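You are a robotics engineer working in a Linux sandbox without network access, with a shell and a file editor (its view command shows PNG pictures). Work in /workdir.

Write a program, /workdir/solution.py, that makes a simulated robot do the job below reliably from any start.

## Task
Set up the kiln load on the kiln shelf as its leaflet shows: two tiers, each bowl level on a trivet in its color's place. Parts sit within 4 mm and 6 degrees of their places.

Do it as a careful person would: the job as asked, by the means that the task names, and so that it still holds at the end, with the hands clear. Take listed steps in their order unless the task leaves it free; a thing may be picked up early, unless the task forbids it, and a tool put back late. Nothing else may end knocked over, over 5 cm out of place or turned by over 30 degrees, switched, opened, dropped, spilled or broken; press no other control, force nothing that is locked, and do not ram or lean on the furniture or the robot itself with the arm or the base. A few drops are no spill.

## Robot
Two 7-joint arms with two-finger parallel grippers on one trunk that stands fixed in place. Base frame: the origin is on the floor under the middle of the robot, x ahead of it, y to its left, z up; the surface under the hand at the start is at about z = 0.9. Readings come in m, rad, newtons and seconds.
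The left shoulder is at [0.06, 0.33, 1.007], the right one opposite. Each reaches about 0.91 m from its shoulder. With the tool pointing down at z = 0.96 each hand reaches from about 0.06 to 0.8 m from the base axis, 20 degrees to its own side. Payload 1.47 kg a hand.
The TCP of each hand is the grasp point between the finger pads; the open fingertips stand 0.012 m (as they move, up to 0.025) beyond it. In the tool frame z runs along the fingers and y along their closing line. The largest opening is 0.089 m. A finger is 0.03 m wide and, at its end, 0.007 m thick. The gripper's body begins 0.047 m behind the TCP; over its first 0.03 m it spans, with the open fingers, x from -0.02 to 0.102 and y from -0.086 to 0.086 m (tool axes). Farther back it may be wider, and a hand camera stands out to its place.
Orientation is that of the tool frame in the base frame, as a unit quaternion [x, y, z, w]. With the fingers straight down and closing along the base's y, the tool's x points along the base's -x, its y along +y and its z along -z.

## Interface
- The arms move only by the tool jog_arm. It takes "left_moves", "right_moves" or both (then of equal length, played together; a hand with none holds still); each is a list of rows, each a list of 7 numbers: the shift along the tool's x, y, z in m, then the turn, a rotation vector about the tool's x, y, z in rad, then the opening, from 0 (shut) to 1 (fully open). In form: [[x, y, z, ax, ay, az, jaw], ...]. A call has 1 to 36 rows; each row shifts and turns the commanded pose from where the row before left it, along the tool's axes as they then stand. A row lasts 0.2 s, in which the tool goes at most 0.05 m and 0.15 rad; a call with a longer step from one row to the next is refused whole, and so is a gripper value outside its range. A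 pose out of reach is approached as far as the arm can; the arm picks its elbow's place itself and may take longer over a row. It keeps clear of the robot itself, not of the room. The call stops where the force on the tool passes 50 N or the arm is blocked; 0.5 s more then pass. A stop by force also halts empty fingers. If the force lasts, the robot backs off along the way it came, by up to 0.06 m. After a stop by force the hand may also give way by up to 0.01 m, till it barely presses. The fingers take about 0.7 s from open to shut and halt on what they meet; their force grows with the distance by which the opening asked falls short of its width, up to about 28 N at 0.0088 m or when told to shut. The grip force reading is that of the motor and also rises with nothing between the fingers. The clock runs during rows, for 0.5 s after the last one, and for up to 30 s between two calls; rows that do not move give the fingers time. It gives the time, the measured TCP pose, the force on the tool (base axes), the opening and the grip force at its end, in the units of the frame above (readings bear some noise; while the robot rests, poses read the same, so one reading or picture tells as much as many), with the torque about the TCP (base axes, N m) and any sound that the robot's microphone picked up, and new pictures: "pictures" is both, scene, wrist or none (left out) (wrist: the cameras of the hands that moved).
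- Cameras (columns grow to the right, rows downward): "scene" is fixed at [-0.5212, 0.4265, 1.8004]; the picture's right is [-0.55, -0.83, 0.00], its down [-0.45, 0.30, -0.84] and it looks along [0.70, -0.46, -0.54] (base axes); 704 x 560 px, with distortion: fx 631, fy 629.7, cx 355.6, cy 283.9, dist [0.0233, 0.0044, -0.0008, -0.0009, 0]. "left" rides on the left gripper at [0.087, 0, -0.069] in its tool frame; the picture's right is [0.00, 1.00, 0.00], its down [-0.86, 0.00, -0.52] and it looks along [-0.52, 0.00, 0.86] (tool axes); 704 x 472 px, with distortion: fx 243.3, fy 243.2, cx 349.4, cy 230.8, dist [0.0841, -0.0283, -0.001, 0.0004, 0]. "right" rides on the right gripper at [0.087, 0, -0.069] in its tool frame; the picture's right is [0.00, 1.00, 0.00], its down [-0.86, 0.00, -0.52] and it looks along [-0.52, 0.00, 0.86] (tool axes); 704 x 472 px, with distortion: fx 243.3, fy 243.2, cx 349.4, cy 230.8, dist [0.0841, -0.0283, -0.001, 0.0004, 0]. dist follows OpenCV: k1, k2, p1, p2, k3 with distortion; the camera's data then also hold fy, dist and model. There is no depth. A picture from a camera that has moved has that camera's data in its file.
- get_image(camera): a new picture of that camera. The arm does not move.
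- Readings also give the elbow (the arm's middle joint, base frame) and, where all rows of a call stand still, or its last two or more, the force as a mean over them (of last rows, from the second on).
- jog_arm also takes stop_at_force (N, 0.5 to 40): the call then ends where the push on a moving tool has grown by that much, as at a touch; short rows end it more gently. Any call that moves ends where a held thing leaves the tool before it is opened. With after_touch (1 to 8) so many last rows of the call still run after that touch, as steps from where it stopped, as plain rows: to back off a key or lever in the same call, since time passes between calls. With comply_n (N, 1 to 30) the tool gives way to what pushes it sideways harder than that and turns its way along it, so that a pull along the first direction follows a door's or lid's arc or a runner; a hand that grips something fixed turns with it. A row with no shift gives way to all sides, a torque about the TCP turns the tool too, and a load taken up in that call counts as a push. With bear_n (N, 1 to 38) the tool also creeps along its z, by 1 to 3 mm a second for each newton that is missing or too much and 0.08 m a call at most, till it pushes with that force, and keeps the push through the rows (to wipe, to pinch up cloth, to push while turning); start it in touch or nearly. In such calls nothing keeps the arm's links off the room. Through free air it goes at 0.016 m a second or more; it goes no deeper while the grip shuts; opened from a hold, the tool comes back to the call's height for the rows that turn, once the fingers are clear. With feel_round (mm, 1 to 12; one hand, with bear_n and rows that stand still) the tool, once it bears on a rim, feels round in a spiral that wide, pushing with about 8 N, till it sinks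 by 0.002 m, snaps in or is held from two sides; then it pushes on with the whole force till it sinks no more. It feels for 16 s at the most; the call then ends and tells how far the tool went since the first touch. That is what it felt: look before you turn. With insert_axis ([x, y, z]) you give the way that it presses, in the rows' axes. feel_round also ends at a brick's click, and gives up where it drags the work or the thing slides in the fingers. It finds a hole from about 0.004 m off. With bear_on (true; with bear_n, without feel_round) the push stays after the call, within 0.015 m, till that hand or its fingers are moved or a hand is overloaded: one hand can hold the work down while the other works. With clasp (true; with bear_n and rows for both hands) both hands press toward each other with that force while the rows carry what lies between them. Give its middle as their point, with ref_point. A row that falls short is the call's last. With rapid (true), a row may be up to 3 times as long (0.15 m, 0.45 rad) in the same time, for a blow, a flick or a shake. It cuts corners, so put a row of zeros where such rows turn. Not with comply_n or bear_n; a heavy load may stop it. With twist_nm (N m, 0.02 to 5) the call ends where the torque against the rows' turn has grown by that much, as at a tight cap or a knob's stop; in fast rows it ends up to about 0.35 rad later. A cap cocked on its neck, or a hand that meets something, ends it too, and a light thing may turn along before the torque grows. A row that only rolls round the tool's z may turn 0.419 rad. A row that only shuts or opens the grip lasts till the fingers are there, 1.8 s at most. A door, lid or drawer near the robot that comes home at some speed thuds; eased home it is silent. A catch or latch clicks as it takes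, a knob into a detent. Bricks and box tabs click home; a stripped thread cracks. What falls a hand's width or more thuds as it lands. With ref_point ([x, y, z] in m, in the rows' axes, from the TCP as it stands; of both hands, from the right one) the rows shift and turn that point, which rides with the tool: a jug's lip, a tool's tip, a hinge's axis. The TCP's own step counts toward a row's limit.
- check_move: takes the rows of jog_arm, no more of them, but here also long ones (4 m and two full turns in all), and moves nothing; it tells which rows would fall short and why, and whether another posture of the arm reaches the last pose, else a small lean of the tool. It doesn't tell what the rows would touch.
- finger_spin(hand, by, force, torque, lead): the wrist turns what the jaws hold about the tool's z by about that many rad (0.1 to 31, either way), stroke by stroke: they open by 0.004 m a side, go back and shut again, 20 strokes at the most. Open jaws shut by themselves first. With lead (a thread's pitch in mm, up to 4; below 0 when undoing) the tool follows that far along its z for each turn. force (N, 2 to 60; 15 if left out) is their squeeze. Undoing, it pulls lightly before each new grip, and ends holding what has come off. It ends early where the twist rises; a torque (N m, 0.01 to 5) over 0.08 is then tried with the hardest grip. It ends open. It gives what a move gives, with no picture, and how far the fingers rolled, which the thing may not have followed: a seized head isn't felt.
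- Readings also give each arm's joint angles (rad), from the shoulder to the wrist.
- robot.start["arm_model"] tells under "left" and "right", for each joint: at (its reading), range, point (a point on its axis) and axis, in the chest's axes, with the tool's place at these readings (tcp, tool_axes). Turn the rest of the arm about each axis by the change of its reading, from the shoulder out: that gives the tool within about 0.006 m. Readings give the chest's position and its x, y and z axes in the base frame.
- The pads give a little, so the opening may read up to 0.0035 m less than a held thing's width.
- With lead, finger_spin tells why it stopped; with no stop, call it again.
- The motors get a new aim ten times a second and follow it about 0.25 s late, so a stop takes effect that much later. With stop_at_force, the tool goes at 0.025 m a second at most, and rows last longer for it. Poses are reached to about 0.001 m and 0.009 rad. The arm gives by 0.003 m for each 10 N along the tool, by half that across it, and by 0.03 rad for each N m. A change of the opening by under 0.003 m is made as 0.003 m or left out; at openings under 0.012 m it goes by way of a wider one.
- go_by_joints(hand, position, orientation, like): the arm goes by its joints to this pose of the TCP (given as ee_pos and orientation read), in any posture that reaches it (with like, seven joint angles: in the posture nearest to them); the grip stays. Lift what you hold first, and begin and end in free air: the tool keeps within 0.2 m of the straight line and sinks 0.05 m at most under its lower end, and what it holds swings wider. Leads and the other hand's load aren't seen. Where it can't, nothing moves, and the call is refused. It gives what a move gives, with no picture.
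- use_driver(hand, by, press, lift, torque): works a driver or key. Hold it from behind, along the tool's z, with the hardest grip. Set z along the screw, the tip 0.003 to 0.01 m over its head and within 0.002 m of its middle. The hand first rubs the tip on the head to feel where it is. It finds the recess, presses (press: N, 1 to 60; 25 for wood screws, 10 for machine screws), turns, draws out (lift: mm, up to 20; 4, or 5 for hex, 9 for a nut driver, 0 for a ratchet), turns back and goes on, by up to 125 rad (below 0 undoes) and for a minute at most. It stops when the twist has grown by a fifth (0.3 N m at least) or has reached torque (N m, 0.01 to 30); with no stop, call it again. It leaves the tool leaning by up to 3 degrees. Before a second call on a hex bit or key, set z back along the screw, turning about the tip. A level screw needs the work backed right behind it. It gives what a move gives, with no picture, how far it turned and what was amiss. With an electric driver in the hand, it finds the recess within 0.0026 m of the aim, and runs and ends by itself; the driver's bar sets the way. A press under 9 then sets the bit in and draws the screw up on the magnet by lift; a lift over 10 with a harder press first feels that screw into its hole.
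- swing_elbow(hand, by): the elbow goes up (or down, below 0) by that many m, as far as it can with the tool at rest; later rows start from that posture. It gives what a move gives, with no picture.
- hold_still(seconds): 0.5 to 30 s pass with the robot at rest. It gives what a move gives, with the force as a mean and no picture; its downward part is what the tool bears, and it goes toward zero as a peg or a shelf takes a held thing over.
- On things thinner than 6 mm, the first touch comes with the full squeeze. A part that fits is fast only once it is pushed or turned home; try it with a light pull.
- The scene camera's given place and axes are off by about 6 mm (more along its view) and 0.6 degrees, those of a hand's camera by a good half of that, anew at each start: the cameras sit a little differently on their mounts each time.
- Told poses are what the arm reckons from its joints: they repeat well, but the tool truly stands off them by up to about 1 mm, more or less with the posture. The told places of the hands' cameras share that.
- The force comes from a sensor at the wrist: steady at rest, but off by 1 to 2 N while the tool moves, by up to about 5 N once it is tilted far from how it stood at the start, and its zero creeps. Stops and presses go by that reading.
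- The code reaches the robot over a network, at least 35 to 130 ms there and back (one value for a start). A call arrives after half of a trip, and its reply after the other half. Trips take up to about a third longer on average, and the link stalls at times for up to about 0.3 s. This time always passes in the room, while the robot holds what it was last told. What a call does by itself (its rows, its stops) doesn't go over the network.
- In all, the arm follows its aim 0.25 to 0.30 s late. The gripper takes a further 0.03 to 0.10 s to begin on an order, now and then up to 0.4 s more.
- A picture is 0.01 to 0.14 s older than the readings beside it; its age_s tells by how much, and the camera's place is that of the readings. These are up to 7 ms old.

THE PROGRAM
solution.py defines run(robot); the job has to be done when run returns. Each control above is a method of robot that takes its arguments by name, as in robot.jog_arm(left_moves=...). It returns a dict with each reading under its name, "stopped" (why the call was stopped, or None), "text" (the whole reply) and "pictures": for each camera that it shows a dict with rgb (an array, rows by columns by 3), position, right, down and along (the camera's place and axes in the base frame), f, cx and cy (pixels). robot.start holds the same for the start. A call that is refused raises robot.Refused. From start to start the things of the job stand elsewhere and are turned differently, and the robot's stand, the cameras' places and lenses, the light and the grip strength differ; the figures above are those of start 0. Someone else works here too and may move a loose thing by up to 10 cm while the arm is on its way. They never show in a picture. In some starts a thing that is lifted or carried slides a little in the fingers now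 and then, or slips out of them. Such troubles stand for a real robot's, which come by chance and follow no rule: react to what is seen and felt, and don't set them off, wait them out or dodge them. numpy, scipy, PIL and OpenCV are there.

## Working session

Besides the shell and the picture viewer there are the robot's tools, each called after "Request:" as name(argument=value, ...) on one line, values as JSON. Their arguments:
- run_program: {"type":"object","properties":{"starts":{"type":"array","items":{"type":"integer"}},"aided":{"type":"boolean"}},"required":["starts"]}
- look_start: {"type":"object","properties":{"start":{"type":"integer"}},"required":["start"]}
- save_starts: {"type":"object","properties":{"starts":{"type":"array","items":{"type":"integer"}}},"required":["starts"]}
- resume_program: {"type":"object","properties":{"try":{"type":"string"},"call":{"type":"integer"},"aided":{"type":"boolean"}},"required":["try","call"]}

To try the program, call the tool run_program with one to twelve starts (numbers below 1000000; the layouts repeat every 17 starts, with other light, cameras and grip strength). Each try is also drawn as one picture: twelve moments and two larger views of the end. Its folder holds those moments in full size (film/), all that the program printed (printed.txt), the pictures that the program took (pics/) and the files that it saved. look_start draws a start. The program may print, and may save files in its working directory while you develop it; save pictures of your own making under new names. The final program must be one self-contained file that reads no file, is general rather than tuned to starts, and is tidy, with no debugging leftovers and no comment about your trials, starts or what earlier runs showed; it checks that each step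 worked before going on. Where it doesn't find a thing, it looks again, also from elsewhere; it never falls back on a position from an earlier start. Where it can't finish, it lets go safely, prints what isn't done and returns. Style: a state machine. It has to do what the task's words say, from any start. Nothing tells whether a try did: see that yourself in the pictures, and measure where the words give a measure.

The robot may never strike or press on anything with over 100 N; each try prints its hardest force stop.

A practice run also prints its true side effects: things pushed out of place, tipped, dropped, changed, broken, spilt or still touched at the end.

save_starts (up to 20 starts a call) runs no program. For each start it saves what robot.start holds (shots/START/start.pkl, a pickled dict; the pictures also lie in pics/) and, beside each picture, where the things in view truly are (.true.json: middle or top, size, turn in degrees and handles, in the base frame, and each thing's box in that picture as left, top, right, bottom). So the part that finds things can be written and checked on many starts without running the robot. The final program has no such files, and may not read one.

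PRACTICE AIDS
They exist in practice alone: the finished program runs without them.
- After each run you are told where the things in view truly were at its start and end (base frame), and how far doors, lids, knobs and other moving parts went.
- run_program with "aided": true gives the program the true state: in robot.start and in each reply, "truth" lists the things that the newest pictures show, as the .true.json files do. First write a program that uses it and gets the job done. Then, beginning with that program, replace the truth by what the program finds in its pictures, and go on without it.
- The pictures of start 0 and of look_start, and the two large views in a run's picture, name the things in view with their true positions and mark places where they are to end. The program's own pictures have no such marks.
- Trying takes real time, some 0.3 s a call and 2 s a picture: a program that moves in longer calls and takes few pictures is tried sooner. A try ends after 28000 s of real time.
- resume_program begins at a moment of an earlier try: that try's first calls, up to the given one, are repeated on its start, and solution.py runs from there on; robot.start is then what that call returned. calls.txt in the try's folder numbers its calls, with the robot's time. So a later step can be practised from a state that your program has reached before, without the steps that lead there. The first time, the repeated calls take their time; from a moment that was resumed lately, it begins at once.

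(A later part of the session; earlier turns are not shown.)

```bash
cd /workdir && cat src/c_see.py
```

```text
# ------------------------------------------------------------------------------------------------
# Pictures
# ------------------------------------------------------------------------------------------------

class Camera:
    """What is learnt about a hand camera: how it truly sits, and the tint that it gives to grey."""

    def __init__(self):
        self.mount, self.grey = np.zeros(6), np.zeros(2)


class View:
    """A picture from a hand camera."""

    def __init__(self, picture, camera, tool, opening):
        left, _, right = np.linalg.svd(np.array([picture[key] for key in ("right", "down", "along")]).T)
        self.told = frame(picture["position"], left @ right)
        self.camera, self.tool, self.opening = camera, tool, opening
        self.focal = np.array([picture["f"], picture.get("fy", picture["f"])])
        self.centre = np.array([picture["cx"], picture["cy"]])
        self.dist = picture.get("dist", np.zeros(5))
        self.rgb = np.asarray(picture["rgb"], np.float32)
        self.blurs, self.maps = {}, {}
        self.update()

    def update(self):
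        """Take over the mount's correction and mark what the hand hides."""
        self.pose = self.told @ nudged(np.eye(4), self.camera.mount)
        self.eye = self.pose[:3, 3]
        hidden = np.zeros(self.rgb.shape[:2], np.uint8)
        for corners in finger_blocks(self.opening):
            pixels = self.project(apply(self.tool, corners))
            cv2.fillConvexPoly(hidden, cv2.convexHull(pixels.round().astype(np.int32)), 1)
        hidden[int(0.84 * len(hidden)):] = hidden[0] = hidden[:, 0] = hidden[:, -1] = 1
        self.free = 1 - cv2.dilate(hidden, np.ones((5, 5), np.uint8))

    def project(self, points):
        local = (points - self.eye) @ self.pose[:3, :3]
        depth = np.maximum(local[..., 2], 1e-3)
        x, y = local[..., 0] / depth, local[..., 1] / depth
        k1, k2, p1, p2 = self.dist[:4]
        square_radius = np.minimum(x * x + y * y, 3.2)
        gain = 1 + square_radius * (k1 + k2 * square_radius)
        return self.centre + self.focal * np.stack(
            [x * gain + 2 * p1 * x * y + p2 * (square_radius + 2 * x * x),
             y * gain + 2 * p2 * x * y + p1 * (square_radius + 2 * y * y)], -1)

    def sample(self, image, pixels, how=cv2.INTER_LINEAR):
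        flat = np.clip(pixels, -9, 9999).astype(np.float32).reshape(pixels.shape[0], -1, 2)
        return cv2.remap(image, flat, None, how).reshape(pixels.shape[:-1] + image.shape[2:])

    def sees(self, pixels):
        return self.sample(self.free, pixels, cv2.INTER_NEAREST) > 0

    def covers(self, points, reach=0.42):
        """Which points are in the picture, near and seen from well above."""
        rays = self.eye - points
        distance = np.linalg.norm(rays, axis=-1)
        return self.sees(self.project(points)) & (distance < reach) & (rays[..., 2] > 0.45 * distance)

    def blurred(self, width):
        if width not in self.blurs:
            self.blurs[width] = cv2.GaussianBlur(self.rgb, (0, 0), width)
        return self.blurs[width]

    def feature(self, name):
        """A map of the picture: how much darker than its surroundings, or how much of an edge."""
        if not self.maps:
            image = self.blurred(0.8)
            grey = image.mean(2) + 10
            slopes = [cv2.Sobel(image, -1, *order) / 8 for order in ((1, 0), (0, 1))]
            slope = np.sqrt(sum((part ** 2).mean(2) for part in slopes))
            around = cv2.morphologyEx(grey, cv2.MORPH_CLOSE, np.ones((27, 27), np.uint8))
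            self.maps = {"edge": np.tanh(15 * slope / grey), "dark": np.tanh(3 * (1 - grey / around))}
        return self.maps[name]

    def locate(self, points, tangents):
        """The pixels of edge points, and the picture's directions along them and to their left."""
        pixels = self.project(points)
        along = unit(self.project(points + 1e-4 * tangents) - pixels)
        return pixels, along, along[..., ::-1] * (1, -1)


def contrast_of(change, wanted):
    """How well changes of colour agree with the wanted ones."""
    return np.where(wanted.any(-1), (change * wanted).sum(-1), np.sqrt((change ** 2).mean(-1)))


def outline_in(view, kind, pose):
    return OUTLINES[kind](apply(inverse(pose), view.eye))


def rate(kind, poses, views, blur=0.8):
    """For each of some similar poses, how well the pictures show the outline there: up to 1."""
    poses = np.asarray(poses)
    total, count = np.zeros(len(poses)), np.zeros(len(poses))
    for view in views:
        edges = outline_in(view, kind, poses[len(poses) // 2])
        if len(edges) == 0:
            continue
        turned = poses[:, :3, :3].transpose(0, 2, 1)
        pixels, _, left = view.locate(edges[:, :3] @ turned + poses[:, None, :3, 3], edges[:, 3:6] @ turned)
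        ahead, behind = (view.sample(view.blurred(blur), pixels + side * 1.3 * blur * left) for side in (1, -1))
        change = (ahead - behind) / ((ahead + behind).mean(-1, keepdims=True) / 2 + 10)
        seen = view.sees(pixels)
        total += (np.tanh(7 * contrast_of(change, edges[:, 6:])) * seen).sum(1)
        count += seen.sum(1)
    return total / (count + 10)


def search(kind, pose, views, steps, axes=np.eye(3), blur=1.5):
    """The best pose on a grid round a guess. steps maps an index of nudged's step to its values."""
    grid = np.zeros((int(np.prod([len(values) for values in steps.values()])), 6))
    grid[:, list(steps)] = list(product(*steps.values()))
    poses = np.tile(pose, (len(grid), 1, 1))
    poses[:, :3, 3] += grid[:, :3] @ axes.T
    poses[:, :3, :3] = spin(grid[:, 3:] @ axes.T) @ pose[:3, :3]
    return poses[np.argmax(rate(kind, poses, views, blur))]


def measure_edges(view, kind, pose, reach):
    """Seek the outline's points in the picture, within reach pixels to either side.

    Gives the points found, how far in pixels each lies off, and how that changes as the point moves.
    """
    edges = outline_in(view, kind, pose)
    if len(edges) == 0:
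        return np.zeros((0, 3)), np.zeros(0), np.zeros((0, 3))
    points = apply(pose, edges[:, :3])
    pixels, along, left = view.locate(points, edges[:, 3:6] @ pose[:3, :3].T)
    offsets = span(reach + 1.5, 0.5)
    across = pixels[:, None] + offsets[:, None] * left[:, None]
    profile = sum(view.sample(view.blurred(0.6), across + slide * along[:, None], cv2.INTER_CUBIC)
                  for slide in (-0.6, 0.6)) / 2
    change = (profile[:, 2:] - profile[:, :-2]) / (profile.mean((1, 2), keepdims=True) + 10)
    strength = contrast_of(change, edges[:, None, 6:])
    if kind == "bowl":
        rim = BOWL_RIM * view.focal[0] / np.linalg.norm(pose[:3, 3] - view.eye)
        strength = cv2.GaussianBlur(strength, (0, 0), sigmaX=1.1 * rim, sigmaY=1e-3)
    offsets = offsets[1:-1]
    best = 1 + np.argmax((strength * np.exp(-0.5 * (offsets / (reach + 1)) ** 2))[:, 1:-1], 1)
    before, peak, after = (strength[np.arange(len(best)), best + shift] for shift in (-1, 0, 1))
    fraction = np.clip(0.5 * (before - after) / np.minimum(before - 2 * peak + after, -1e-9), -1, 1)
    off = offsets[best] + 0.5 * fraction
    found = (peak > 0.02) & view.sees(pixels) & view.sees(pixels + off[:, None] * left)
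    slopes = np.stack([((view.project(points + 1e-4 * axis) - pixels) * left).sum(1) / 1e-4
                       for axis in np.eye(3)], 1)
    return points[found], off[found], slopes[found]


def motion_rows(points, slopes, origin, axes):
    """How edge offsets change with a shift and a turn about the origin, in the given axes."""
    return np.hstack([slopes @ axes, np.cross(points - origin, slopes) @ axes])


def solve(rows, offsets, state, spread, reach):
    """A robust least-squares step for a state whose entries should stay within their spread."""
    prior = np.diag(1 / np.square(spread))
    rest = offsets
    for scale in np.geomspace(reach, reach / 3, 5):
        weights = 1 / (1 + (rest / scale) ** 2)
        step = np.linalg.solve(rows.T @ (rows * weights[:, None]) + prior,
                               rows.T @ (weights * offsets) - prior @ state)
        rest = offsets - rows @ step
    return step


def fit(kind, pose, views, spread, axes=np.eye(3), reaches=(3, 2, 1.5, 1)):
    """Fit an outline to the pictures. spread tells how far each entry of nudged's step may go."""
    state = np.zeros(6)
    for reach in reaches:
        now = nudged(pose, state, axes)
        points, offsets, slopes = map(np.concatenate, zip(*(measure_edges(view, kind, now, reach)
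                                                            for view in views)))
        state += solve(motion_rows(points, slopes, now[:3, 3], axes), offsets, state, spread, reach)
    return nudged(pose, state, axes)


def calibrate(shelf, views, cameras):
    """Fit the shelf's pose and the corrections of the cameras' mounts together."""
    spread = np.r_[ON_SUPPORT, np.tile([MM, MM, 2 * MM, 0.002, 0.002, 0.002], len(cameras))]
    state = np.r_[np.zeros(6), np.concatenate([camera.mount for camera in cameras])]
    for reach in (12, 9, 6, 4, 3, 2, 1.5):
        now = nudged(shelf, state[:6])
        rows, offsets = [], []
        for view in views:
            points, off, slopes = measure_edges(view, "shelf", now, reach)
            mount = -motion_rows(points, slopes, view.eye, view.pose[:3, :3])
            rows.append(np.hstack([motion_rows(points, slopes, now[:3, 3], np.eye(3))]
                                  + [mount * (view.camera is camera) for camera in cameras]))
            offsets.append(off)
        state += solve(np.vstack(rows), np.concatenate(offsets), state, spread, reach)
        for camera, values in zip(cameras, state[6:].reshape(-1, 6)):
            camera.mount = values.copy()
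        for view in views:
            view.update()
    return nudged(shelf, state[:6])


# ------------------------------------------------------------------------------------------------
# Finding things
# ------------------------------------------------------------------------------------------------

def band(values, low, high):
    return (values >= low) & (values <= high)


def ring_pattern(distance, width):
    return np.abs(distance) < width, band(np.abs(distance), 2.5 * width, 4.5 * width)


def shelf_pattern(x, y):
    pockets = np.hypot(np.abs(x) - 33 * MM, np.abs(y) - 33 * MM) - 27 * MM
    sides = np.maximum(np.abs(x), np.abs(y)) - SHELF_HALF
    return ring_pattern(np.minimum(np.abs(pockets), np.abs(sides)), 3 * MM)


def deck_pattern(x, y):
    return ring_pattern(np.min([np.hypot(x - a, y - b) for a, b in DECK_RINGS], 0) - DECK_RING, 2.2 * MM)


def trivet_pattern(x, y):
    radius = np.hypot(x, y)
    aside = radius * np.abs(np.sin(wrap(np.arctan2(y, x), THIRD)))
    return (aside < 1.6 * MM) & (radius < 24 * MM), (aside > 9 * MM) & (radius < 30 * MM)


def post_pattern(x, y):
    radius = np.hypot(x, y)
    return radius < 5 * MM, band(radius, 7 * MM, 11 * MM)


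@dataclass(frozen=True)
class Pattern:
    """How a kind of thing looks from above: where a feature at some height is high, and where low."""
    feature: str
    height: float
    regions: object
    size: float
    cell: float
    yaws: tuple = (0.0,)


PATTERNS = {
    "shelf": Pattern("edge", SHELF_HEIGHT, shelf_pattern, 0.14, 3 * MM, tuple(np.arange(30) * TURN / 120)),
    "deck": Pattern("edge", DECK_PLATE + MM, deck_pattern, 0.09, 2 * MM, tuple(np.arange(30) * TURN / 90)),
    "trivet": Pattern("dark", 4 * MM, trivet_pattern, 0.03, 1.5 * MM, tuple(np.arange(12) * TURN / 36)),
    "post": Pattern("dark", POST_HEIGHT, post_pattern, 0.012, 1.5 * MM),
    "bowl": Pattern("edge", BOWL_HEIGHT, lambda x, y: ring_pattern(np.hypot(x, y) - 21.3 * MM, 1.6 * MM),
                    0.03, 1.5 * MM),
    "jar": Pattern("edge", JAR_HEIGHT, lambda x, y: ring_pattern(np.hypot(x, y) - JAR_RADIUS, 3 * MM),
                   0.066, 3 * MM)}


def mosaic(views, feature, points):
    """The mean of a feature over the views that cover the points, and how many do."""
    total, count = np.zeros(points.shape[:-1], np.float32), np.zeros(points.shape[:-1], np.float32)
    for view in views:
        if view.covers(points[::8, ::8]).any():
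            covered = view.covers(points)
            total += covered * view.sample(view.feature(feature), view.project(points))
            count += covered
    return total / (count + 0.5), count


def candidates(kind, views, area, floor, most):
    """The most likely poses of a kind of thing that stands at the height floor in (x0, x1, y0, y1)."""
    pattern = PATTERNS[kind]
    xs, ys = (np.arange(low - pattern.size, high + pattern.size, pattern.cell)
              for low, high in (area[:2], area[2:]))
    points = np.stack(np.broadcast_arrays(xs[:, None], ys, floor + pattern.height), -1)
    image, _ = mosaic(views, pattern.feature, points)
    x, y = np.meshgrid(*[span(pattern.size, pattern.cell)] * 2, indexing="ij")
    responses = []
    for yaw in pattern.yaws:
        high, low = pattern.regions(x * np.cos(yaw) + y * np.sin(yaw), y * np.cos(yaw) - x * np.sin(yaw))
        responses.append(cv2.filter2D(image, -1, np.float32(high / high.sum() - low / low.sum())))
    response = np.max(responses, 0) * band(xs, *area[:2])[:, None] * band(ys, *area[2:])
    peaks = np.argwhere((response == maximum_filter(response, int(0.02 / pattern.cell))) & (response > 0.02))
    peaks = sorted(map(tuple, peaks), key=lambda peak: -response[peak])[:most]
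    return [level(xs[i], ys[j], floor, pattern.yaws[np.argmax([each[i, j] for each in responses])])
            for i, j in peaks]


def views_of(kind, pose, views, most=6):
    """The nearest views that show a thing."""
    middle = apply(pose, [[0, 0, PATTERNS[kind].height]])
    showing = [view for view in views if view.covers(middle)[0]]
    return sorted(showing, key=lambda view: np.linalg.norm(view.eye - middle))[:most]


ON_SUPPORT = np.array([0.01, 0.01, 0.1 * MM, 1e-6, 1e-6, 0.2])
LEAST_RATING = {"shelf": 0.55, "deck": 0.15, "trivet": 0.55, "bowl": 0.5, "post": 0.52, "jar": 0.48}


def best_views(kind, pose, views, most=3):
    """The views that show a thing best; in the others something may stand in the way."""
    return sorted(views, key=lambda view: -rate(kind, [pose], [view])[0])[:most]


def refine(kind, pose, views):
    """The rating and pose of a thing that stands level near a guess."""
    if kind == "deck":
        steps = {0: span(3 * MM, 1.5 * MM), 1: span(3 * MM, 1.5 * MM), 5: span(0.04, 0.013)}
        turns = [search(kind, pose @ level(yaw=index * THIRD), views[:2], steps, blur=0.8) for index in range(3)]
        pose = turns[np.argmax(rate(kind, turns, views))]
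    elif kind == "shelf":
        pose = fit(kind, pose, views, ON_SUPPORT, reaches=(8, 5, 3))
        turns = [pose @ level(yaw=index * TURN / 4) for index in range(4)]
        pose = turns[np.argmax(rate(kind, turns, views, blur=1.5))]
    pose = fit(kind, pose, views, ON_SUPPORT)
    return rate(kind, [pose], best_views(kind, pose, views))[0], pose


def find(kind, views, area, floor, most):
    """Ratings and poses of the things of a kind in an area, the best first."""
    found = []
    for guess in candidates(kind, views, area, floor, most):
        showing = views_of(kind, guess, views)
        if showing:
            found.append(refine(kind, guess, showing))
    return sorted((each for each in found if each[0] > LEAST_RATING[kind]), key=lambda each: -each[0])


def find_leaflet(views):
    guess = level(0.72, 0.05, TABLE + 5 * MM)
    pose = search("leaflet", guess, views, {0: span(0.18, 6 * MM), 1: span(0.33, 12 * MM)}, blur=3)
    pose = fit("leaflet", pose, views, ON_SUPPORT, reaches=(8, 5, 3, 2))
    return pose if rate("leaflet", [pose], views)[0] > 0.4 else None


def tints(view, points):
    """Red and blue against green, as logarithms, at those of the points that the view shows."""
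    pixels = view.project(points)
    colours = np.log(view.sample(view.blurred(0.8), pixels)[view.sees(pixels)] + 5)
    return colours[:, [0, 2]] - colours[:, [1]]


def colour_of(pose, views):
    """The name of a bowl's colour, or None where it is none of the leaflet's."""
    inside = apply(pose, [(x, y, BOWL_HEIGHT) for x, y in product(span(12 * MM, 3 * MM), repeat=2)])
    seen = np.vstack([tints(view, inside) - view.camera.grey for view in best_views("bowl", pose, views)])
    if len(seen) == 0:
        return None
    misses = {name: np.linalg.norm(np.median(seen, 0) - tint) for name, tint in TINTS.items()}
    name = min(misses, key=misses.get)
    return name if misses[name] < 0.17 else None
```

```bash
cd /workdir && cat src/d_world.py src/e_arm.py src/f_plan.py
```

```text
# ------------------------------------------------------------------------------------------------
# The leaflet's plan and the things on the counter
# ------------------------------------------------------------------------------------------------

@dataclass(frozen=True, eq=False)
class Place:
    """Where a part belongs, in the frame of the shelf or the deck: x to the back, y to the left."""
    name: str
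    kind: str
    base: str
    pose: np.ndarray
    colour: str = None


def leaflet_plan():
    def tier(base, spots, floor):
        trivets = [Place(f"trivet for the {colour} bowl", "trivet", base, level(*spot, floor))
                   for colour, spot in spots.items()]
        bowls = [Place(f"{colour} bowl", "bowl", base, level(*spot, floor + TRIVET_SEAT), colour)
                 for colour, spot in spots.items()]
        return trivets + bowls

    corners = {"back left": (1, 1), "back right": (1, -1), "front left": (-1, 1), "front right": (-1, -1)}
    pockets = {colour: 33 * MM * np.array(corner)
               for colour, corner in zip(("red", "yellow", "green", "blue"), corners.values())}
    socket = SHELF_HEIGHT - SOCKET_DEPTH
    return (tier("shelf", pockets, SHELF_HEIGHT - POCKET_DEPTH)
            + [Place(f"{name} post", "post", "shelf", level(*72 * MM * np.array(corner), socket))
               for name, corner in corners.items()]
            + [Place("deck", "deck", "shelf", level(z=socket + POST_HEIGHT - PIN_LENGTH))]
            + tier("deck", dict(zip(("orange", "purple", "white"), DECK_RINGS)), DECK_PLATE))


PLAN = leaflet_plan()
COUNTS = {kind: sum(place.kind == kind for place in PLAN) for kind in ("deck", "post", "bowl", "trivet")}
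PERIODS = {"trivet": THIRD, "deck": TURN}


def prism(height, length=0.0, width=0.0, radius=0.0, middle=0.0, yaw=0.0, rise=0.0):
    """An upright rounded box: half length and width, and how steeply its top rises along its length."""
    return level(yaw=yaw) @ level(x=middle, z=height), length, width, radius, rise


LEAFLET_HALF_DEPTH = LEAFLET_LENGTH * np.cos(LEAFLET_SLOPE) / 2
SOLIDS = {
    "shelf": [prism(SHELF_HEIGHT, SHELF_HALF, SHELF_HALF)],
    "deck": [prism(DECK_PLATE + 2.5 * MM, DECK_HALF, DECK_HALF), prism(KNOB_TOP, radius=KNOB_RADIUS)],
    "trivet": [prism(TRIVET_HEIGHT, 12 * MM, radius=MM, middle=12 * MM, yaw=k * THIRD) for k in range(3)],
    "bowl": [prism(BOWL_HEIGHT, radius=BOWL_RADIUS)],
    "post": [prism(POST_HEIGHT, radius=POST_RADIUS)],
    "jar": [prism(JAR_HEIGHT + MM, radius=JAR_RADIUS + MM)],
    "leaflet": [prism(LEAFLET_HALF_DEPTH * np.tan(LEAFLET_SLOPE) + 3 * MM, LEAFLET_HALF_DEPTH, LEAFLET_WIDTH / 2,
                      3 * MM, LEAFLET_HALF_DEPTH, rise=np.tan(LEAFLET_SLOPE))]}
RADII = {"trivet": TRIVET_RADIUS, "bowl": BOWL_RADIUS, "post": POST_RADIUS, "jar": JAR_RADIUS}


@dataclass(eq=False)
class Thing:
    kind: str
    pose: np.ndarray
    colour: str = None
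    place: Place = None


@lru_cache
def part_points(kind):
    """Points on the underside of a part, as wide as the part."""
    if kind in RADII:
        return np.vstack([circle(share * RADII[kind], 0, 12, ANY)[:, :3] for share in (0.1, 0.5, 1)])
    return np.array([(x, y, 0) for x, y in product(np.linspace(-DECK_HALF, DECK_HALF, 11), repeat=2)])


class Obstacles:
    """Things as prisms that reach down to the counter: what is clear stays clear on the way up."""

    def __init__(self, things, above=0.0):
        prisms = [(thing.pose @ top, sizes) for thing in things for top, *sizes in SOLIDS[thing.kind]]
        self.rows = np.reshape([(*top[:3, 3], heading(top), *sizes) for top, sizes in prisms if top[2, 3] > above],
                               (-1, 8))

    def gaps(self, points):
        """How far points lie beside and above each prism near them, and the prisms' steepness."""
        middle = points[:, :2].mean(0)
        radius = np.linalg.norm(points[:, :2] - middle, axis=1).max() + 0.03
        sizes = np.hypot(self.rows[:, 4], self.rows[:, 5]) + self.rows[:, 6]
        near = np.linalg.norm(self.rows[:, :2] - middle, axis=1) < radius + sizes
        x, y, top, yaw, length, width, rounding, rise = self.rows[near].T
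        dx, dy = points[:, :1] - x, points[:, 1:2] - y
        ahead, aside = dx * np.cos(yaw) + dy * np.sin(yaw), dy * np.cos(yaw) - dx * np.sin(yaw)
        beside = np.hypot(np.maximum(np.abs(ahead) - length, 0), np.maximum(np.abs(aside) - width, 0)) - rounding
        return beside, points[:, 2:] - top - rise * np.clip(ahead, -length, length), np.hypot(1, rise)

    def clearance(self, points):
        beside, above, steep = self.gaps(points)
        return np.hypot(np.maximum(beside, 0), np.maximum(above / steep, 0)).min(initial=0.03)

    def lift(self, points, margin):
        """How far points have to rise to be clear by a margin."""
        beside, above, steep = self.gaps(points)
        return (margin * steep - above)[beside < margin].max(initial=0.0)


# ------------------------------------------------------------------------------------------------
# The arms
# ------------------------------------------------------------------------------------------------

class Stopped(Exception):
    """A move did not come to its end."""


def pointing(yaw=0.0, pitch=0.0):
    """The tool's axes, fingers down: the camera looks toward yaw, and pitch leans the tips that way."""
    return Rotation.from_euler("ZY", [yaw, -pitch]).as_matrix() @ np.diag([-1.0, 1.0, -1.0])


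def tool_yaw(pose):
    return np.arctan2(-pose[0, 1], pose[1, 1])


def row_between(first, second):
    step = inverse(first) @ second
    return np.r_[step[:3, 3], Rotation.from_matrix(step[:3, :3]).as_rotvec()]


def blend(first, second, share):
    step = share * row_between(first, second)
    return first @ frame(step[:3], spin(step[3:]))


class Arm:
    WRIST_REACH, WRIST_BEHIND, WRIST_ASIDE = 0.643, 0.247, 0.076

    def __init__(self, robot, side):
        self.robot, self.side = robot, side
        self.sign = 1 if side == "left" else -1
        self.shoulder = np.array([0.06, 0.33 * self.sign, 1.007])
        self.camera = Camera()
        self.read(robot.start)
        self.aim, self.asked, self.parked = self.pose, FULL_OPENING, False

    def read(self, reply):
        rotation = Rotation.from_quat(reply[f"{self.side}_orientation"]).as_matrix()
        self.pose = frame(reply[f"{self.side}_ee_pos"], rotation)
        self.opening = reply[f"{self.side}_opening"]
        self.joints = np.array(reply[f"{self.side}_joint angles"])
        self.reply = reply  # DEV

    def azimuth(self, pose):
        return np.arctan2(pose[1, 3] - self.shoulder[1], pose[0, 3] - self.shoulder[0])

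    def twist(self, pose):
        """The last joint's turn from the middle of its range; it cannot pass half a turn."""
        return wrap(tool_yaw(pose) - self.azimuth(pose) - np.pi)

    def slack(self, pose):
        """How much farther the arm could stretch."""
        along = pose[:3, 2]
        out = pose[:3, 3] - self.WRIST_BEHIND * along - self.shoulder
        wrist = out - self.WRIST_ASIDE * unit(out - (out @ along) * along)
        return self.WRIST_REACH - np.linalg.norm(wrist)

    def sweep(self, start, end):
        """Closely spaced poses from start to end, turning the way round that the last joint allows."""
        turn = self.twist(end) - self.twist(start) + wrap(self.azimuth(end) - self.azimuth(start))
        leans = [frame(rotation=level(yaw=-tool_yaw(pose))[:3, :3] @ pose[:3, :3]) for pose in (start, end)]
        shift = end[:3, 3] - start[:3, 3]
        count = 1 + int(max(np.linalg.norm(shift) / 0.03, np.hypot(turn, np.linalg.norm(row_between(*leans))) / 0.135))
        return [level(*(start[:3, 3] + share * shift), tool_yaw(start) + share * turn) @ blend(*leans, share)
                for share in np.arange(1, count + 1) / count]

    def row(self, step):
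        return [*map(float, step), float(self.asked / FULL_OPENING)]

    def rows_to(self, poses, pace):
        """Rows that lead through the poses, with a pause where the way bends sharply."""
        rows, last, way = [], self.aim, np.zeros(3)
        for pose in poses:
            step, shift = row_between(last, pose), pose[:3, 3] - last[:3, 3]
            if min(np.linalg.norm(way), np.linalg.norm(shift)) > 2 * MM and unit(way) @ unit(shift) < 0.6:
                rows += [self.row(np.zeros(6))] * 2
            count = 1 + int(max(np.linalg.norm(step[:3]) / pace, np.linalg.norm(step[3:]) / 0.14))
            between = [blend(last, pose, index / count) for index in range(count + 1)]
            rows += [self.row(row_between(*pair)) for pair in zip(between, between[1:])]
            last, way = pose, shift
        return rows

    def can_follow(self, poses):
        """Ask the robot whether it reaches all the poses from its present posture."""
        picked = [self.aim] + [poses[int(index)] for index in np.linspace(0, len(poses) - 1, min(36, len(poses)))]
        try:
            reply = self.robot.check_move(**{f"{self.side}_moves": [self.row(row_between(*pair))
                                                                    for pair in zip(picked, picked[1:])]})
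        except self.robot.Refused as refusal:
            print("   refused", refusal)  # DEV
            return False
        if "fall short" in reply["text"]: print("   check:", reply["text"][:200])  # DEV
        return "fall short" not in reply["text"]

    def jog(self, rows, aim, **options):
        """Play rows; tells why they were stopped, if they were."""
        self.parked = False
        for first in range(0, len(rows), 36):
            reply = self.robot.jog_arm(**{f"{self.side}_moves": rows[first:first + 36]}, pictures="none", **options)
            self.read(reply)
            if reply["stopped"] or "out of reach" in reply["text"]:
                self.aim = self.pose
                return reply["stopped"] or "out of reach"
        self.aim = aim
        return None

    def move(self, poses, opening=None, pace=0.045):
        self.asked = self.asked if opening is None else opening
        why = self.jog(self.rows_to(poses, pace) + [self.row(np.zeros(6))], poses[-1])
        if why:
            raise Stopped(why)

    def feel(self, pose, force, pace):
        """Go toward a pose; tells whether a touch ended the move."""
        return self.jog(self.rows_to([pose], pace), pose, stop_at_force=force) is not None

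    def true_to(self, pose):
        """The aim that makes up for the arm's present lag behind its aim."""
        return frame(pose[:3, 3] + self.aim[:3, 3] - self.pose[:3, 3],
                     self.aim[:3, :3] @ self.pose[:3, :3].T @ pose[:3, :3])

    def grip(self, opening):
        self.asked = opening
        self.jog([self.row(np.zeros(6))] * 2, self.aim)

    def look(self):
        reply = self.robot.get_image(camera=self.side)
        if f"{self.side}_ee_pos" in reply:
            self.read(reply)
        return View(reply["pictures"][self.side], self.camera, self.pose, self.opening)

    def unwind(self, pose):
        """Go by the joints to a pose in free air, with the elbow straight up."""
        like = [-self.sign * self.azimuth(pose), -0.5, 0, 1.8, 0, 1.3, self.sign * self.twist(pose)]
        self.read(self.robot.go_by_joints(hand=self.side, position=pose[:3, 3].tolist(), like=list(map(float, like)),
                                          orientation=Rotation.from_matrix(pose[:3, :3]).as_quat().tolist()))
        self.aim = self.pose


# ------------------------------------------------------------------------------------------------
# Grasps and routes
# ------------------------------------------------------------------------------------------------

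HOVER = 0.035
LOW_CLUTTER = 0.03
ALL_ROUND = np.arange(24) * TURN / 24
THREE_WAYS = np.arange(3) * THIRD
APPROACH = {"trivet": 0.018, "bowl": 0.058, "post": 0.040, "deck": 0.034}
RELEASE = {"trivet": 0.014, "bowl": 0.054, "post": 0.034, "deck": 0.028}
WIDTHS = {"trivet": (0.0006, 0.004), "bowl": (0.039, 0.046), "post": (0.018, 0.024), "deck": (0.0105, 0.016)}


def grips(kind):
    """The ways to hold a part: a cost and the tool's pose in the part's frame."""
    def grip(on_part, on_tool, yaw, pitch):
        return frame(MM * np.array(on_part), pointing(yaw, pitch)) @ frame(-MM * np.array(on_tool))

    for pitch in (0, -0.15, 0.15, -0.3, 0.3, -0.45, 0.45):
        cost, dip = 10 * pitch ** 2, 15.5 * abs(np.sin(pitch))
        if kind == "trivet":
            if pitch > -0.4:
                yield cost, grip((20, 0, 4 + dip), (0, 0, 24.5), 0, pitch)
            yield cost + 4, grip((20, 0, 4 + dip), (0, 0, 24.5), np.pi, pitch)
        elif kind == "bowl":
            yield cost, grip((0, 0, 20), (np.interp(pitch, (-0.3, 0), (0, 5.5)), 0, 15), 0, pitch)
        elif kind == "post":
            yield cost, grip((0, 0, 45), (0, 0, 14.5), 0, pitch)
        elif abs(pitch) < 0.4:
            for yaw in ALL_ROUND:
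                yield cost, grip((0, 0, 30 + dip / 2), (0, 0, 13), yaw, pitch)


def like_poses(kind, pose, seated):
    """The poses that are as good as this one. On its trivet a bowl is held between the wings."""
    yaws = {"deck": [0], "trivet": THREE_WAYS, "bowl": THREE_WAYS if seated else ALL_ROUND, "post": ALL_ROUND}
    return [pose @ level(yaw=yaw) for yaw in yaws[kind]]


def shortfall(value, least, ample):
    """A cost that is nought from ample on, one at least, and endless under that."""
    return np.inf if value < least else max(0.0, (ample - value) / (ample - least)) ** 2


def pose_cost(arm, tool, points, obstacles):
    cost = (2 * shortfall(min(arm.slack(tool), arm.slack(raised(tool, HOVER))), 0.006, 0.04)
            + shortfall(np.pi - abs(arm.twist(tool)), 0.3, 0.8))
    if cost == np.inf:
        return cost
    return cost + 5 * shortfall(obstacles.clearance(apply(tool, points)), 3 * MM, 11 * MM)


def upper_hull(heights):
    """The lowest profile over the heights that has no dip."""
    hull = []
    for index, height in enumerate(heights):
        while len(hull) > 1 and ((heights[hull[-1]] - heights[hull[-2]]) * (index - hull[-2])
                                 <= (height - heights[hull[-2]]) * (hull[-1] - hull[-2])):
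            hull.pop()
        hull.append(index)
    return np.interp(np.arange(len(heights)), hull, heights[hull])


def route(arm, start, end, points, obstacles):
    """Poses from start to end, low but clear of everything, or None. points are in the tool frame."""
    def drawn_in(pose, distance):
        return frame(distance * unit(np.r_[arm.shoulder[:2] - pose[:2, 3], 0])) @ pose

    def height(pose, margin):
        placed = apply(pose, points)
        return pose[2, 3] + max(obstacles.lift(placed, margin), TABLE + LOW_CLUTTER + margin - placed[:, 2].min())

    for margin in (0.016, 0.008):
        options = []
        for first, second in ((0, 0), (0.08, 0), (0, 0.08), (0.08, 0.08), (0.16, 0), (0, 0.16), (0.16, 0.16)):
            corners = [start] + [drawn_in(start, first)] * (first > 0) + [drawn_in(end, second)] * (second > 0) + [end]
            poses = [start] + [pose for pair in zip(corners, corners[1:]) for pose in arm.sweep(*pair)]
            if min(pose[0, 3] for pose in poses) < min(0.24, start[0, 3], end[0, 3]) - MM:
                continue
            heights = upper_hull(np.array([height(pose, margin) for pose in poses]))
            poses = [raised(pose, z - pose[2, 3]) for pose, z in zip(poses, heights)]
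            if all(arm.slack(pose) > min(0.003, arm.slack(start) - MM) for pose in poses):
                options.append((heights.max() + (first + second) / 3, poses + [end]))
                if heights.max() < max(heights[0], heights[-1]) + 0.02:
                    break
        if options:
            return min(options, key=lambda option: option[0])[1]
    return None


@dataclass(eq=False)
class Transfer:
    """A way to bring a part to a goal; place is None where the goal is a spot on the counter."""
    cost: float
    arm: Arm
    part: Thing
    grip: np.ndarray
    source: np.ndarray
    goal: np.ndarray
    place: Place


def around(things, part, pose):
    """What the hand has to keep clear of while it holds a part at a pose."""
    others = [thing for thing in things if thing is not part
              and not (part.kind == "bowl" and thing.kind == "trivet" and apart(thing.pose, pose) < 8 * MM)]
    return Obstacles(others, above=pose[2, 3] + 6 * MM)


def transfers(arms, things, part, goal, place):
    """All ways to bring a part to a goal with one grasp."""
    points = hand_points(APPROACH[part.kind])
    ends = [(like_poses(part.kind, part.pose, False), around(things, part, part.pose)),
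            (like_poses(part.kind, goal, place is not None), around(things, part, goal))]
    for arm, (cost, grip) in product(arms, grips(part.kind)):
        sources, goals = ([(each, pose) for pose in poses
                           if (each := pose_cost(arm, pose @ grip, points, obstacles)) < np.inf]
                          for poses, obstacles in ends)
        for (first, source), (second, target) in product(sources, goals):
            twists = [arm.twist(pose) for pose in (arm.aim, source @ grip, target @ grip)]
            turning = 0.05 * abs(twists[1] - twists[0]) + 0.1 * abs(twists[2] - twists[1])
            yield Transfer(cost + first + second + turning + 0.3 * arm.parked, arm, part, grip, source, target, place)
```

```bash
cd /workdir && cat src/g_job.py
```

```text
# ------------------------------------------------------------------------------------------------
# The job
# ------------------------------------------------------------------------------------------------

COUNTER = (0.2, 0.86, -0.82, 0.52)
SURVEY_HEIGHT = 1.12
LEFTWARD, RIGHTWARD = np.pi / 2, -np.pi / 2
# Stops of each hand: x, y, yaw and pitch.
SURVEY_STOPS = {
    "left": [(0.40, 0.37, LEFTWARD, 0), (0.40, 0.17, LEFTWARD, 0), (0.40, -0.03, LEFTWARD, 0),
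             (0.46, 0.05, 3.0, -0.35), (0.53, 0.0, RIGHTWARD, 0), (0.55, 0.18, RIGHTWARD, 0),
             (0.55, 0.37, RIGHTWARD, 0)],
    "right": [(0.54, -0.62, LEFTWARD, 0), (0.58, -0.47, LEFTWARD, 0), (0.59, -0.32, LEFTWARD, 0),
              (0.57, -0.17, LEFTWARD, 0), (0.43, -0.08, 3.3, -0.3), (0.46, -0.05, 0, 0.3),
              (0.38, -0.03, RIGHTWARD, 0), (0.46, -0.20, RIGHTWARD, 0), (0.52, -0.37, RIGHTWARD, 0),
              (0.52, -0.54, RIGHTWARD, 0)]}
IN_HAND = np.array([2 * MM, 0.7 * MM, 2 * MM, 0.01, 0.05, 0.01])
MOST_TRIES = 6


class State(Enum):
    SURVEY = auto()
    CHOOSE = auto()
    APPROACH = auto()
    GRASP = auto()
    CARRY = auto()
    SET_DOWN = auto()
    CHECK = auto()
    SEARCH = auto()
    RECOVER = auto()
    FINISH = auto()
    END = auto()


class Job:
    def __init__(self, robot):
        self.robot = robot
        self.arms = [Arm(robot, "left"), Arm(robot, "right")]
        self.things, self.spots = [], []
        self.tries = dict.fromkeys(PLAN, 0)
        self.task = self.held = self.missing = None

    def run(self):
        state = State.SURVEY
        while state is not State.END:
            try:
                state = getattr(self, state.name.lower())()
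            except (Stopped, self.robot.Refused) as trouble:
                print(f"{state.name.lower()} was stopped: {trouble}")
                state = {State.RECOVER: State.FINISH, State.FINISH: State.END}.get(state, State.RECOVER)

    def note(self, *what):  # DEV
        print('%5.0f' % max(arm.reply['t'] for arm in self.arms), *what)  # DEV

    # -- what is known ---------------------------------------------------------------------------

    def all_of(self, kind):
        return [thing for thing in self.things if thing.kind == kind]

    def the(self, kind):
        return self.all_of(kind)[0]

    def open_places(self):
        filled = [thing.place for thing in self.things]
        return [place for place in PLAN if place not in filled]

    def goal_of(self, place):
        """A place in the base frame. A bowl goes onto its trivet as that stands."""
        goal = self.the(place.base).pose @ place.pose
        if place.kind == "bowl":
            goal[:2, 3] = min(self.all_of("trivet"), key=lambda trivet: apart(trivet.pose, goal)).pose[:2, 3]
        return goal

    def shift(self, base, pose):
        """Note a new pose of the shelf or the deck; what is placed on it goes along."""
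        change = pose @ inverse(base.pose)
        base.pose = pose
        for thing in self.things:
            if thing.place and thing.place.base == base.kind:
                self.shift(thing, change @ thing.pose)
        return change

    def is_free(self, kind, pose, but=None):
        """Whether a thing could stand at a pose without being inside another."""
        others = Obstacles([thing for thing in self.things if thing is not but], above=pose[2, 3] + 6 * MM)
        return others.clearance(apply(pose, 0.4 * part_points(kind))) > 0

    def note_loose(self, views):
        """Add the things on the counter that are not known yet."""
        if not self.all_of("leaflet") and (pose := find_leaflet(views)) is not None:
            self.things.append(Thing("leaflet", pose))
        for kind, count in {"jar": 1, **COUNTS}.items():
            if len(self.all_of(kind)) == count:
                continue
            for rating, pose in find(kind, views, COUNTER, TABLE, 2 * count + 2):
                colour = colour_of(pose, views_of(kind, pose, views)) if kind == "bowl" else None
                if kind == "bowl" and colour in [thing.colour for thing in self.things]:
                    continue
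                if len(self.all_of(kind)) < count and self.is_free(kind, pose):
                    self.things.append(Thing(kind, pose, colour))

    # -- moving and looking ----------------------------------------------------------------------

    def way(self, arm, start, end, opening, part=None, held=None):
        points = hand_points(opening)
        if held is not None:
            points = np.vstack([points, apply(held, part_points(part.kind))])
        obstacles = Obstacles([thing for thing in self.things if held is None or thing is not part])
        return route(arm, start, end, points, obstacles)

    def travel(self, arm, end, opening=None):
        """Go clear of everything to a pose; the other arm makes room first."""
        for other in self.arms:
            if other is not arm and not other.parked:
                self.park(other)
        self.go(arm, end, opening)

    def go(self, arm, end, opening=None):
        carrying = self.held is not None and self.task.arm is arm
        width = round(max(arm.opening, opening or 0), 3)
        poses = self.way(arm, arm.aim, end, width, *((self.task.part, self.held) if carrying else ()))
        if poses is None:
            raise Stopped("there is no clear way")
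        arm.move(poses, opening, pace=0.03 if carrying else 0.045)

    def parking(self, arm, twist):
        spot = level(0.3, 0.52 * arm.sign, 1.14)
        return frame(spot[:3, 3], pointing(arm.azimuth(spot) + np.pi + twist))

    def park(self, arm):
        pose = self.parking(arm, np.clip(arm.twist(arm.aim), -1.5, 1.5))
        self.go(arm, pose)
        if np.abs(arm.joints[[2, 4]]).max() > 0.25:
            arm.unwind(pose)
        arm.parked = True

    def tour(self, offset):
        """Pictures of the whole counter from both hands."""
        views = []
        for arm in self.arms:
            for x, y, yaw, pitch in SURVEY_STOPS[arm.side]:
                pose = frame(np.add((x, y, SURVEY_HEIGHT), offset), pointing(yaw, pitch))
                self.travel(arm, pose, FULL_OPENING)
                views.append(arm.look())
        return views

    def sight(self, kind, guess, view):
        """The rating and pose of a thing that stands level within some millimetres of a guess."""
        reach = 3 * MM if kind == "deck" else 6 * MM
        steps = {0: span(reach, MM), 1: span(reach, MM)}
        if kind == "trivet":
            steps[5] = span(0.1, 0.05)
        pose = fit(kind, search(kind, guess, [view], steps), [view], ON_SUPPORT, reaches=(4, 2, 1.5, 1))
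        return rate(kind, [pose], [view])[0], pose

    def follow_base(self, place, view):
        """Measure the shelf or deck anew; gives how that moves it, or None where it is not there."""
        base = self.the(place.base)
        pose = fit(base.kind, base.pose, [view], (MM, MM, 1e-6, 1e-6, 1e-6, 0.005), reaches=(4, 3, 2, 1.5))
        rating = rate(base.kind, [pose], [view])[0]
        self.note('  base', base.kind, '%.2f' % rating, fmt(inverse(base.pose) @ pose))  # DEV
        return self.shift(base, pose) if rating > 0.6 * LEAST_RATING[base.kind] else None

    # -- states ----------------------------------------------------------------------------------

    def survey(self):
        """Find every thing, and learn from the shelf how the cameras sit."""
        for arm in reversed(self.arms):
            arm.unwind(self.parking(arm, arm.sign * -1.5))
            arm.parked = True
        views = []
        for offset in ((0, 0, 0), (-0.06, 0.06, 0), (-0.03, -0.04, -0.03)):
            views += self.tour(offset)
            if not self.things and not self.note_shelf(views):
                continue
            self.note_loose(views)
            self.note(len(self.things), 'things', [np.round(arm.camera.mount * 1000, 1).tolist() for arm in self.arms])  # DEV
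            if len(self.things) == len(PLAN) + 3:
                break
        self.spots = [thing.pose for thing in self.things if thing.kind in COUNTS]
        return State.CHOOSE if self.things else State.FINISH

    def note_shelf(self, views):
        guesses = candidates("shelf", views, COUNTER, TABLE, 1)
        showing = views_of("shelf", guesses[0], views, most=len(views)) if guesses else []
        if not showing:
            return False
        cameras = [arm.camera for arm in self.arms]
        _, pose = refine("shelf", calibrate(guesses[0], showing, cameras), showing)
        pose = calibrate(pose, showing, cameras)
        if rate("shelf", [pose], showing)[0] < LEAST_RATING["shelf"]:
            return False
        counter = np.array(list(product(np.arange(0.36, 0.8, 0.02), np.arange(-0.7, 0.4, 0.02), [TABLE])))
        for camera in cameras:
            camera.grey = np.median(np.vstack([tints(view, counter[view.covers(counter)]) for view in views
                                               if view.camera is camera and view.covers(counter).any()]), 0)
        for view in views:
            view.update()
        self.things.append(Thing("shelf", pose))
        return True

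    def choose(self):
        """Plan how the first open place is filled."""
        if not self.open_places():
            return State.FINISH
        place = self.open_places()[0]
        self.tries[place] += 1
        if self.tries[place] > MOST_TRIES:
            return State.FINISH
        goal = self.goal_of(place)
        parts = [part for part in self.all_of(place.kind) if part.place is None and part.colour == place.colour]
        parts = [part for part in parts if apart(part.pose, goal) < 0.03] or parts
        self.task = self.first_workable([transfer for part in parts
                                         for transfer in transfers(self.arms, self.things, part, goal, place)])
        if self.task is None:
            print(f"there is no way to bring the {place.name} to its place")
            return State.FINISH
        t = self.task; self.note(place.name, t.arm.side, 'cost %.1f' % t.cost, np.round(t.source[:2, 3], 3), 'pitch %.2f' % np.arcsin((t.grip[:3, 2] @ [np.cos(tool_yaw(t.grip)), np.sin(tool_yaw(t.grip)), 0])), 'rel %.1f' % tool_yaw(t.grip))  # DEV
        return State.APPROACH

    def first_workable(self, options):
        """The cheapest of the transfers that has clear routes and that the robot can reach."""
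        for task in sorted(options, key=lambda option: option.cost)[:40]:
            arm, opening = task.arm, APPROACH[task.part.kind]
            pick, put = task.source @ task.grip, task.goal @ task.grip
            there = self.way(arm, arm.aim, raised(pick, HOVER), opening)
            back = there and self.way(arm, pick, raised(put, HOVER), opening, task.part, inverse(task.grip))
            if not back:
                continue
            if arm.can_follow(there + back + [put]):
                return task
            if not arm.parked:
                self.park(arm)
                return self.first_workable(options)
        return None

    def approach(self):
        """Stop over the part and see whether it is still there."""
        task, part = self.task, self.task.part
        self.travel(task.arm, raised(task.source @ task.grip, HOVER), APPROACH[part.kind])
        view = task.arm.look()
        rating, pose = self.sight(part.kind, task.source, view)
        self.note('  hover %.2f' % rating, fmt(inverse(task.source) @ pose))  # DEV
        if rating < 0.8 * LEAST_RATING[part.kind] or (part.colour and colour_of(pose, [view]) != part.colour):
            self.missing = part
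            return State.SEARCH
        moved = apart(pose, task.source) > 5 * MM
        part.pose = task.source = pose
        return State.CHOOSE if moved else State.GRASP

    def grasp(self):
        """Go down by feel, shut the fingers and note how the part lies between them."""
        task, arm, kind = self.task, self.task.arm, self.task.part.kind
        tool = task.source @ task.grip
        arm.move([arm.true_to(raised(tool, HOVER - 8 * MM))])
        if arm.feel(arm.true_to(tool), force=6, pace=5 * MM):
            raise Stopped("the fingers met something")
        arm.grip(0.0)
        if not band(arm.opening, *WIDTHS[kind]):
            raise Stopped(f"the fingers shut to {arm.opening / MM:.1f} mm")
        view = arm.look()
        pose = fit(kind, task.source, [view], ON_SUPPORT, reaches=(5, 3, 2, 1))
        self.held = inverse(arm.pose) @ pose
        self.note('  shut %.1f' % (arm.opening / MM), '%.2f' % rate(kind, [pose], [view])[0], fmt(task.grip @ self.held), 'free', fmt(inverse(pose) @ fit(kind, pose, [view], IN_HAND, arm.pose[:3, :3])))  # DEV
        return State.CARRY

    def carry(self):
        """Bring the part over its goal, then measure both the goal and the part in the hand."""
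        task, arm, kind = self.task, self.task.arm, self.task.part.kind
        self.travel(arm, raised(task.goal @ inverse(self.held), 0.025))
        view = arm.look()
        if task.place and kind != "deck":
            change = self.follow_base(task.place, view)
            if change is None:
                raise Stopped(f"the {task.place.base} is not where it was")
            task.goal = change @ task.goal
        pose = fit(kind, arm.pose @ self.held, [view], IN_HAND, arm.pose[:3, :3], reaches=(6, 4, 2, 1.5, 1))
        self.note('  held %.1f' % (arm.opening / MM), '%.2f' % rate(kind, [pose], [view])[0], fmt(inverse(arm.pose @ self.held) @ pose))  # DEV
        if kind in ("deck", "trivet"):
            self.held = inverse(arm.pose) @ pose
        return State.SET_DOWN

    def set_down(self):
        """Lower the part till it touches, and let go."""
        task, arm, kind = self.task, self.task.arm, self.task.part.kind
        tool = task.goal @ inverse(self.held)
        gap = {"post": 9 * MM, "deck": 12 * MM, "bowl": 6 * MM, "trivet": 5 * MM}[kind]
        arm.move([arm.true_to(raised(tool, 0.02))])
        arm.move([arm.true_to(raised(tool, gap))], pace=0.01)
        touched = arm.feel(arm.true_to(raised(tool, -4 * MM)), force=3, pace=0.8 * MM)
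        self.note('  touch', touched, fmt(inverse(task.goal) @ arm.pose @ self.held), arm.reply[arm.side + '_wrist_force'])  # DEV
        self.let_go()
        return State.CHECK

    def let_go(self):
        task, arm = self.task, self.task.arm
        pose = arm.pose @ self.held
        task.part.pose, self.held = level(*pose[:2, 3], task.goal[2, 3], heading(pose)), None
        arm.grip(RELEASE[task.part.kind])
        arm.move([raised(arm.aim, HOVER)], pace=0.015)

    def check(self):
        """See whether the part stands in its place."""
        task, part = self.task, self.task.part
        view = task.arm.look()
        if task.place and part.kind != "deck" and (change := self.follow_base(task.place, view)) is not None:
            task.goal = change @ task.goal
        rating, pose = self.sight(part.kind, task.goal, view)
        self.note('  check %.2f' % rating, fmt(inverse(task.goal) @ pose))  # DEV
        if rating < 0.7 * LEAST_RATING[part.kind]:
            self.missing = part
            return State.SEARCH
        part.pose = pose
        turned = abs(wrap(heading(pose) - heading(task.goal))) if part.kind in PERIODS else 0
        if apart(pose, task.goal) < 2.5 * MM and turned < 0.06:
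            part.place = task.place
        return State.CHOOSE

    def views_round(self, arm, centre):
        """Pictures of a spot from several sides."""
        for turn, distance in ((0, 0.02), (1.6, 0.02), (-1.6, 0.02), (3.1, 0.02)):
            yaw = tool_yaw(arm.aim) + turn
            toward = unit(np.r_[arm.shoulder[:2] - centre[:2], 0])
            for inward in (0, 0.05, 0.1, 0.15, 0.2):
                pose = frame(np.r_[centre[:2], 1.07] + inward * toward, pointing(yaw))
                if pose_cost(arm, pose, hand_points(FULL_OPENING), Obstacles(self.things)) < 3:
                    self.travel(arm, pose, FULL_OPENING)
                    yield arm.look()
                    break

    def search(self):
        """Look for a part that is not where it was thought to be."""
        part, arm = self.missing, self.task.arm
        x, y = part.pose[:2, 3]
        views = list(self.views_round(arm, part.pose[:3, 3]))
        for area in ((x - 0.2, x + 0.2, y - 0.2, y + 0.2), COUNTER):
            if area is COUNTER:
                views = self.tour((0, 0, 0))
            for rating, pose in find(part.kind, views, area, TABLE, 8):
                if self.is_free(part.kind, pose, but=part) and (
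                        not part.colour or colour_of(pose, views_of(part.kind, pose, views)) == part.colour):
                    self.note('  found %.2f' % rating, np.round(pose[:3, 3], 3), 'from', np.round(part.pose[:3, 3], 3))  # DEV
                    part.pose = pose
                    return State.CHOOSE
        print(f"the {part.kind} is not to be found")
        return State.FINISH

    def recover(self):
        """After a stopped move: get the hand clear, and look for the part."""
        if self.task is None:
            return State.FINISH
        arm, part = self.task.arm, self.task.part
        self.note('  recover', arm.reply['text'][:700])  # DEV
        arm.look()  # DEV
        if self.held is not None:
            if band(arm.opening, *WIDTHS[part.kind]):
                return State.FINISH
            pose = arm.pose @ self.held
            part.pose, self.held = level(*pose[:2, 3], TABLE), None
        arm.grip(APPROACH[part.kind])
        arm.move([raised(arm.aim, HOVER)], pace=0.015)
        self.missing = part
        return State.SEARCH

    def finish(self):
        """Get the hands clear and tell what is left."""
        for arm in self.arms:
            if not arm.parked:
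                self.park(arm)
        left = [place.name for place in self.open_places()]
        print("Not done: " + ", ".join(left) if left else "The kiln load is set up.")
        return State.END


def fmt(T):  # DEV
    return '[%.1f %.1f %.1f|%.1f %.1f %.1f]' % (*(T[:3, 3] / MM), *np.degrees(Rotation.from_matrix(T[:3, :3]).as_rotvec()))  # DEV


def run(robot):
    Job(robot).run()
```

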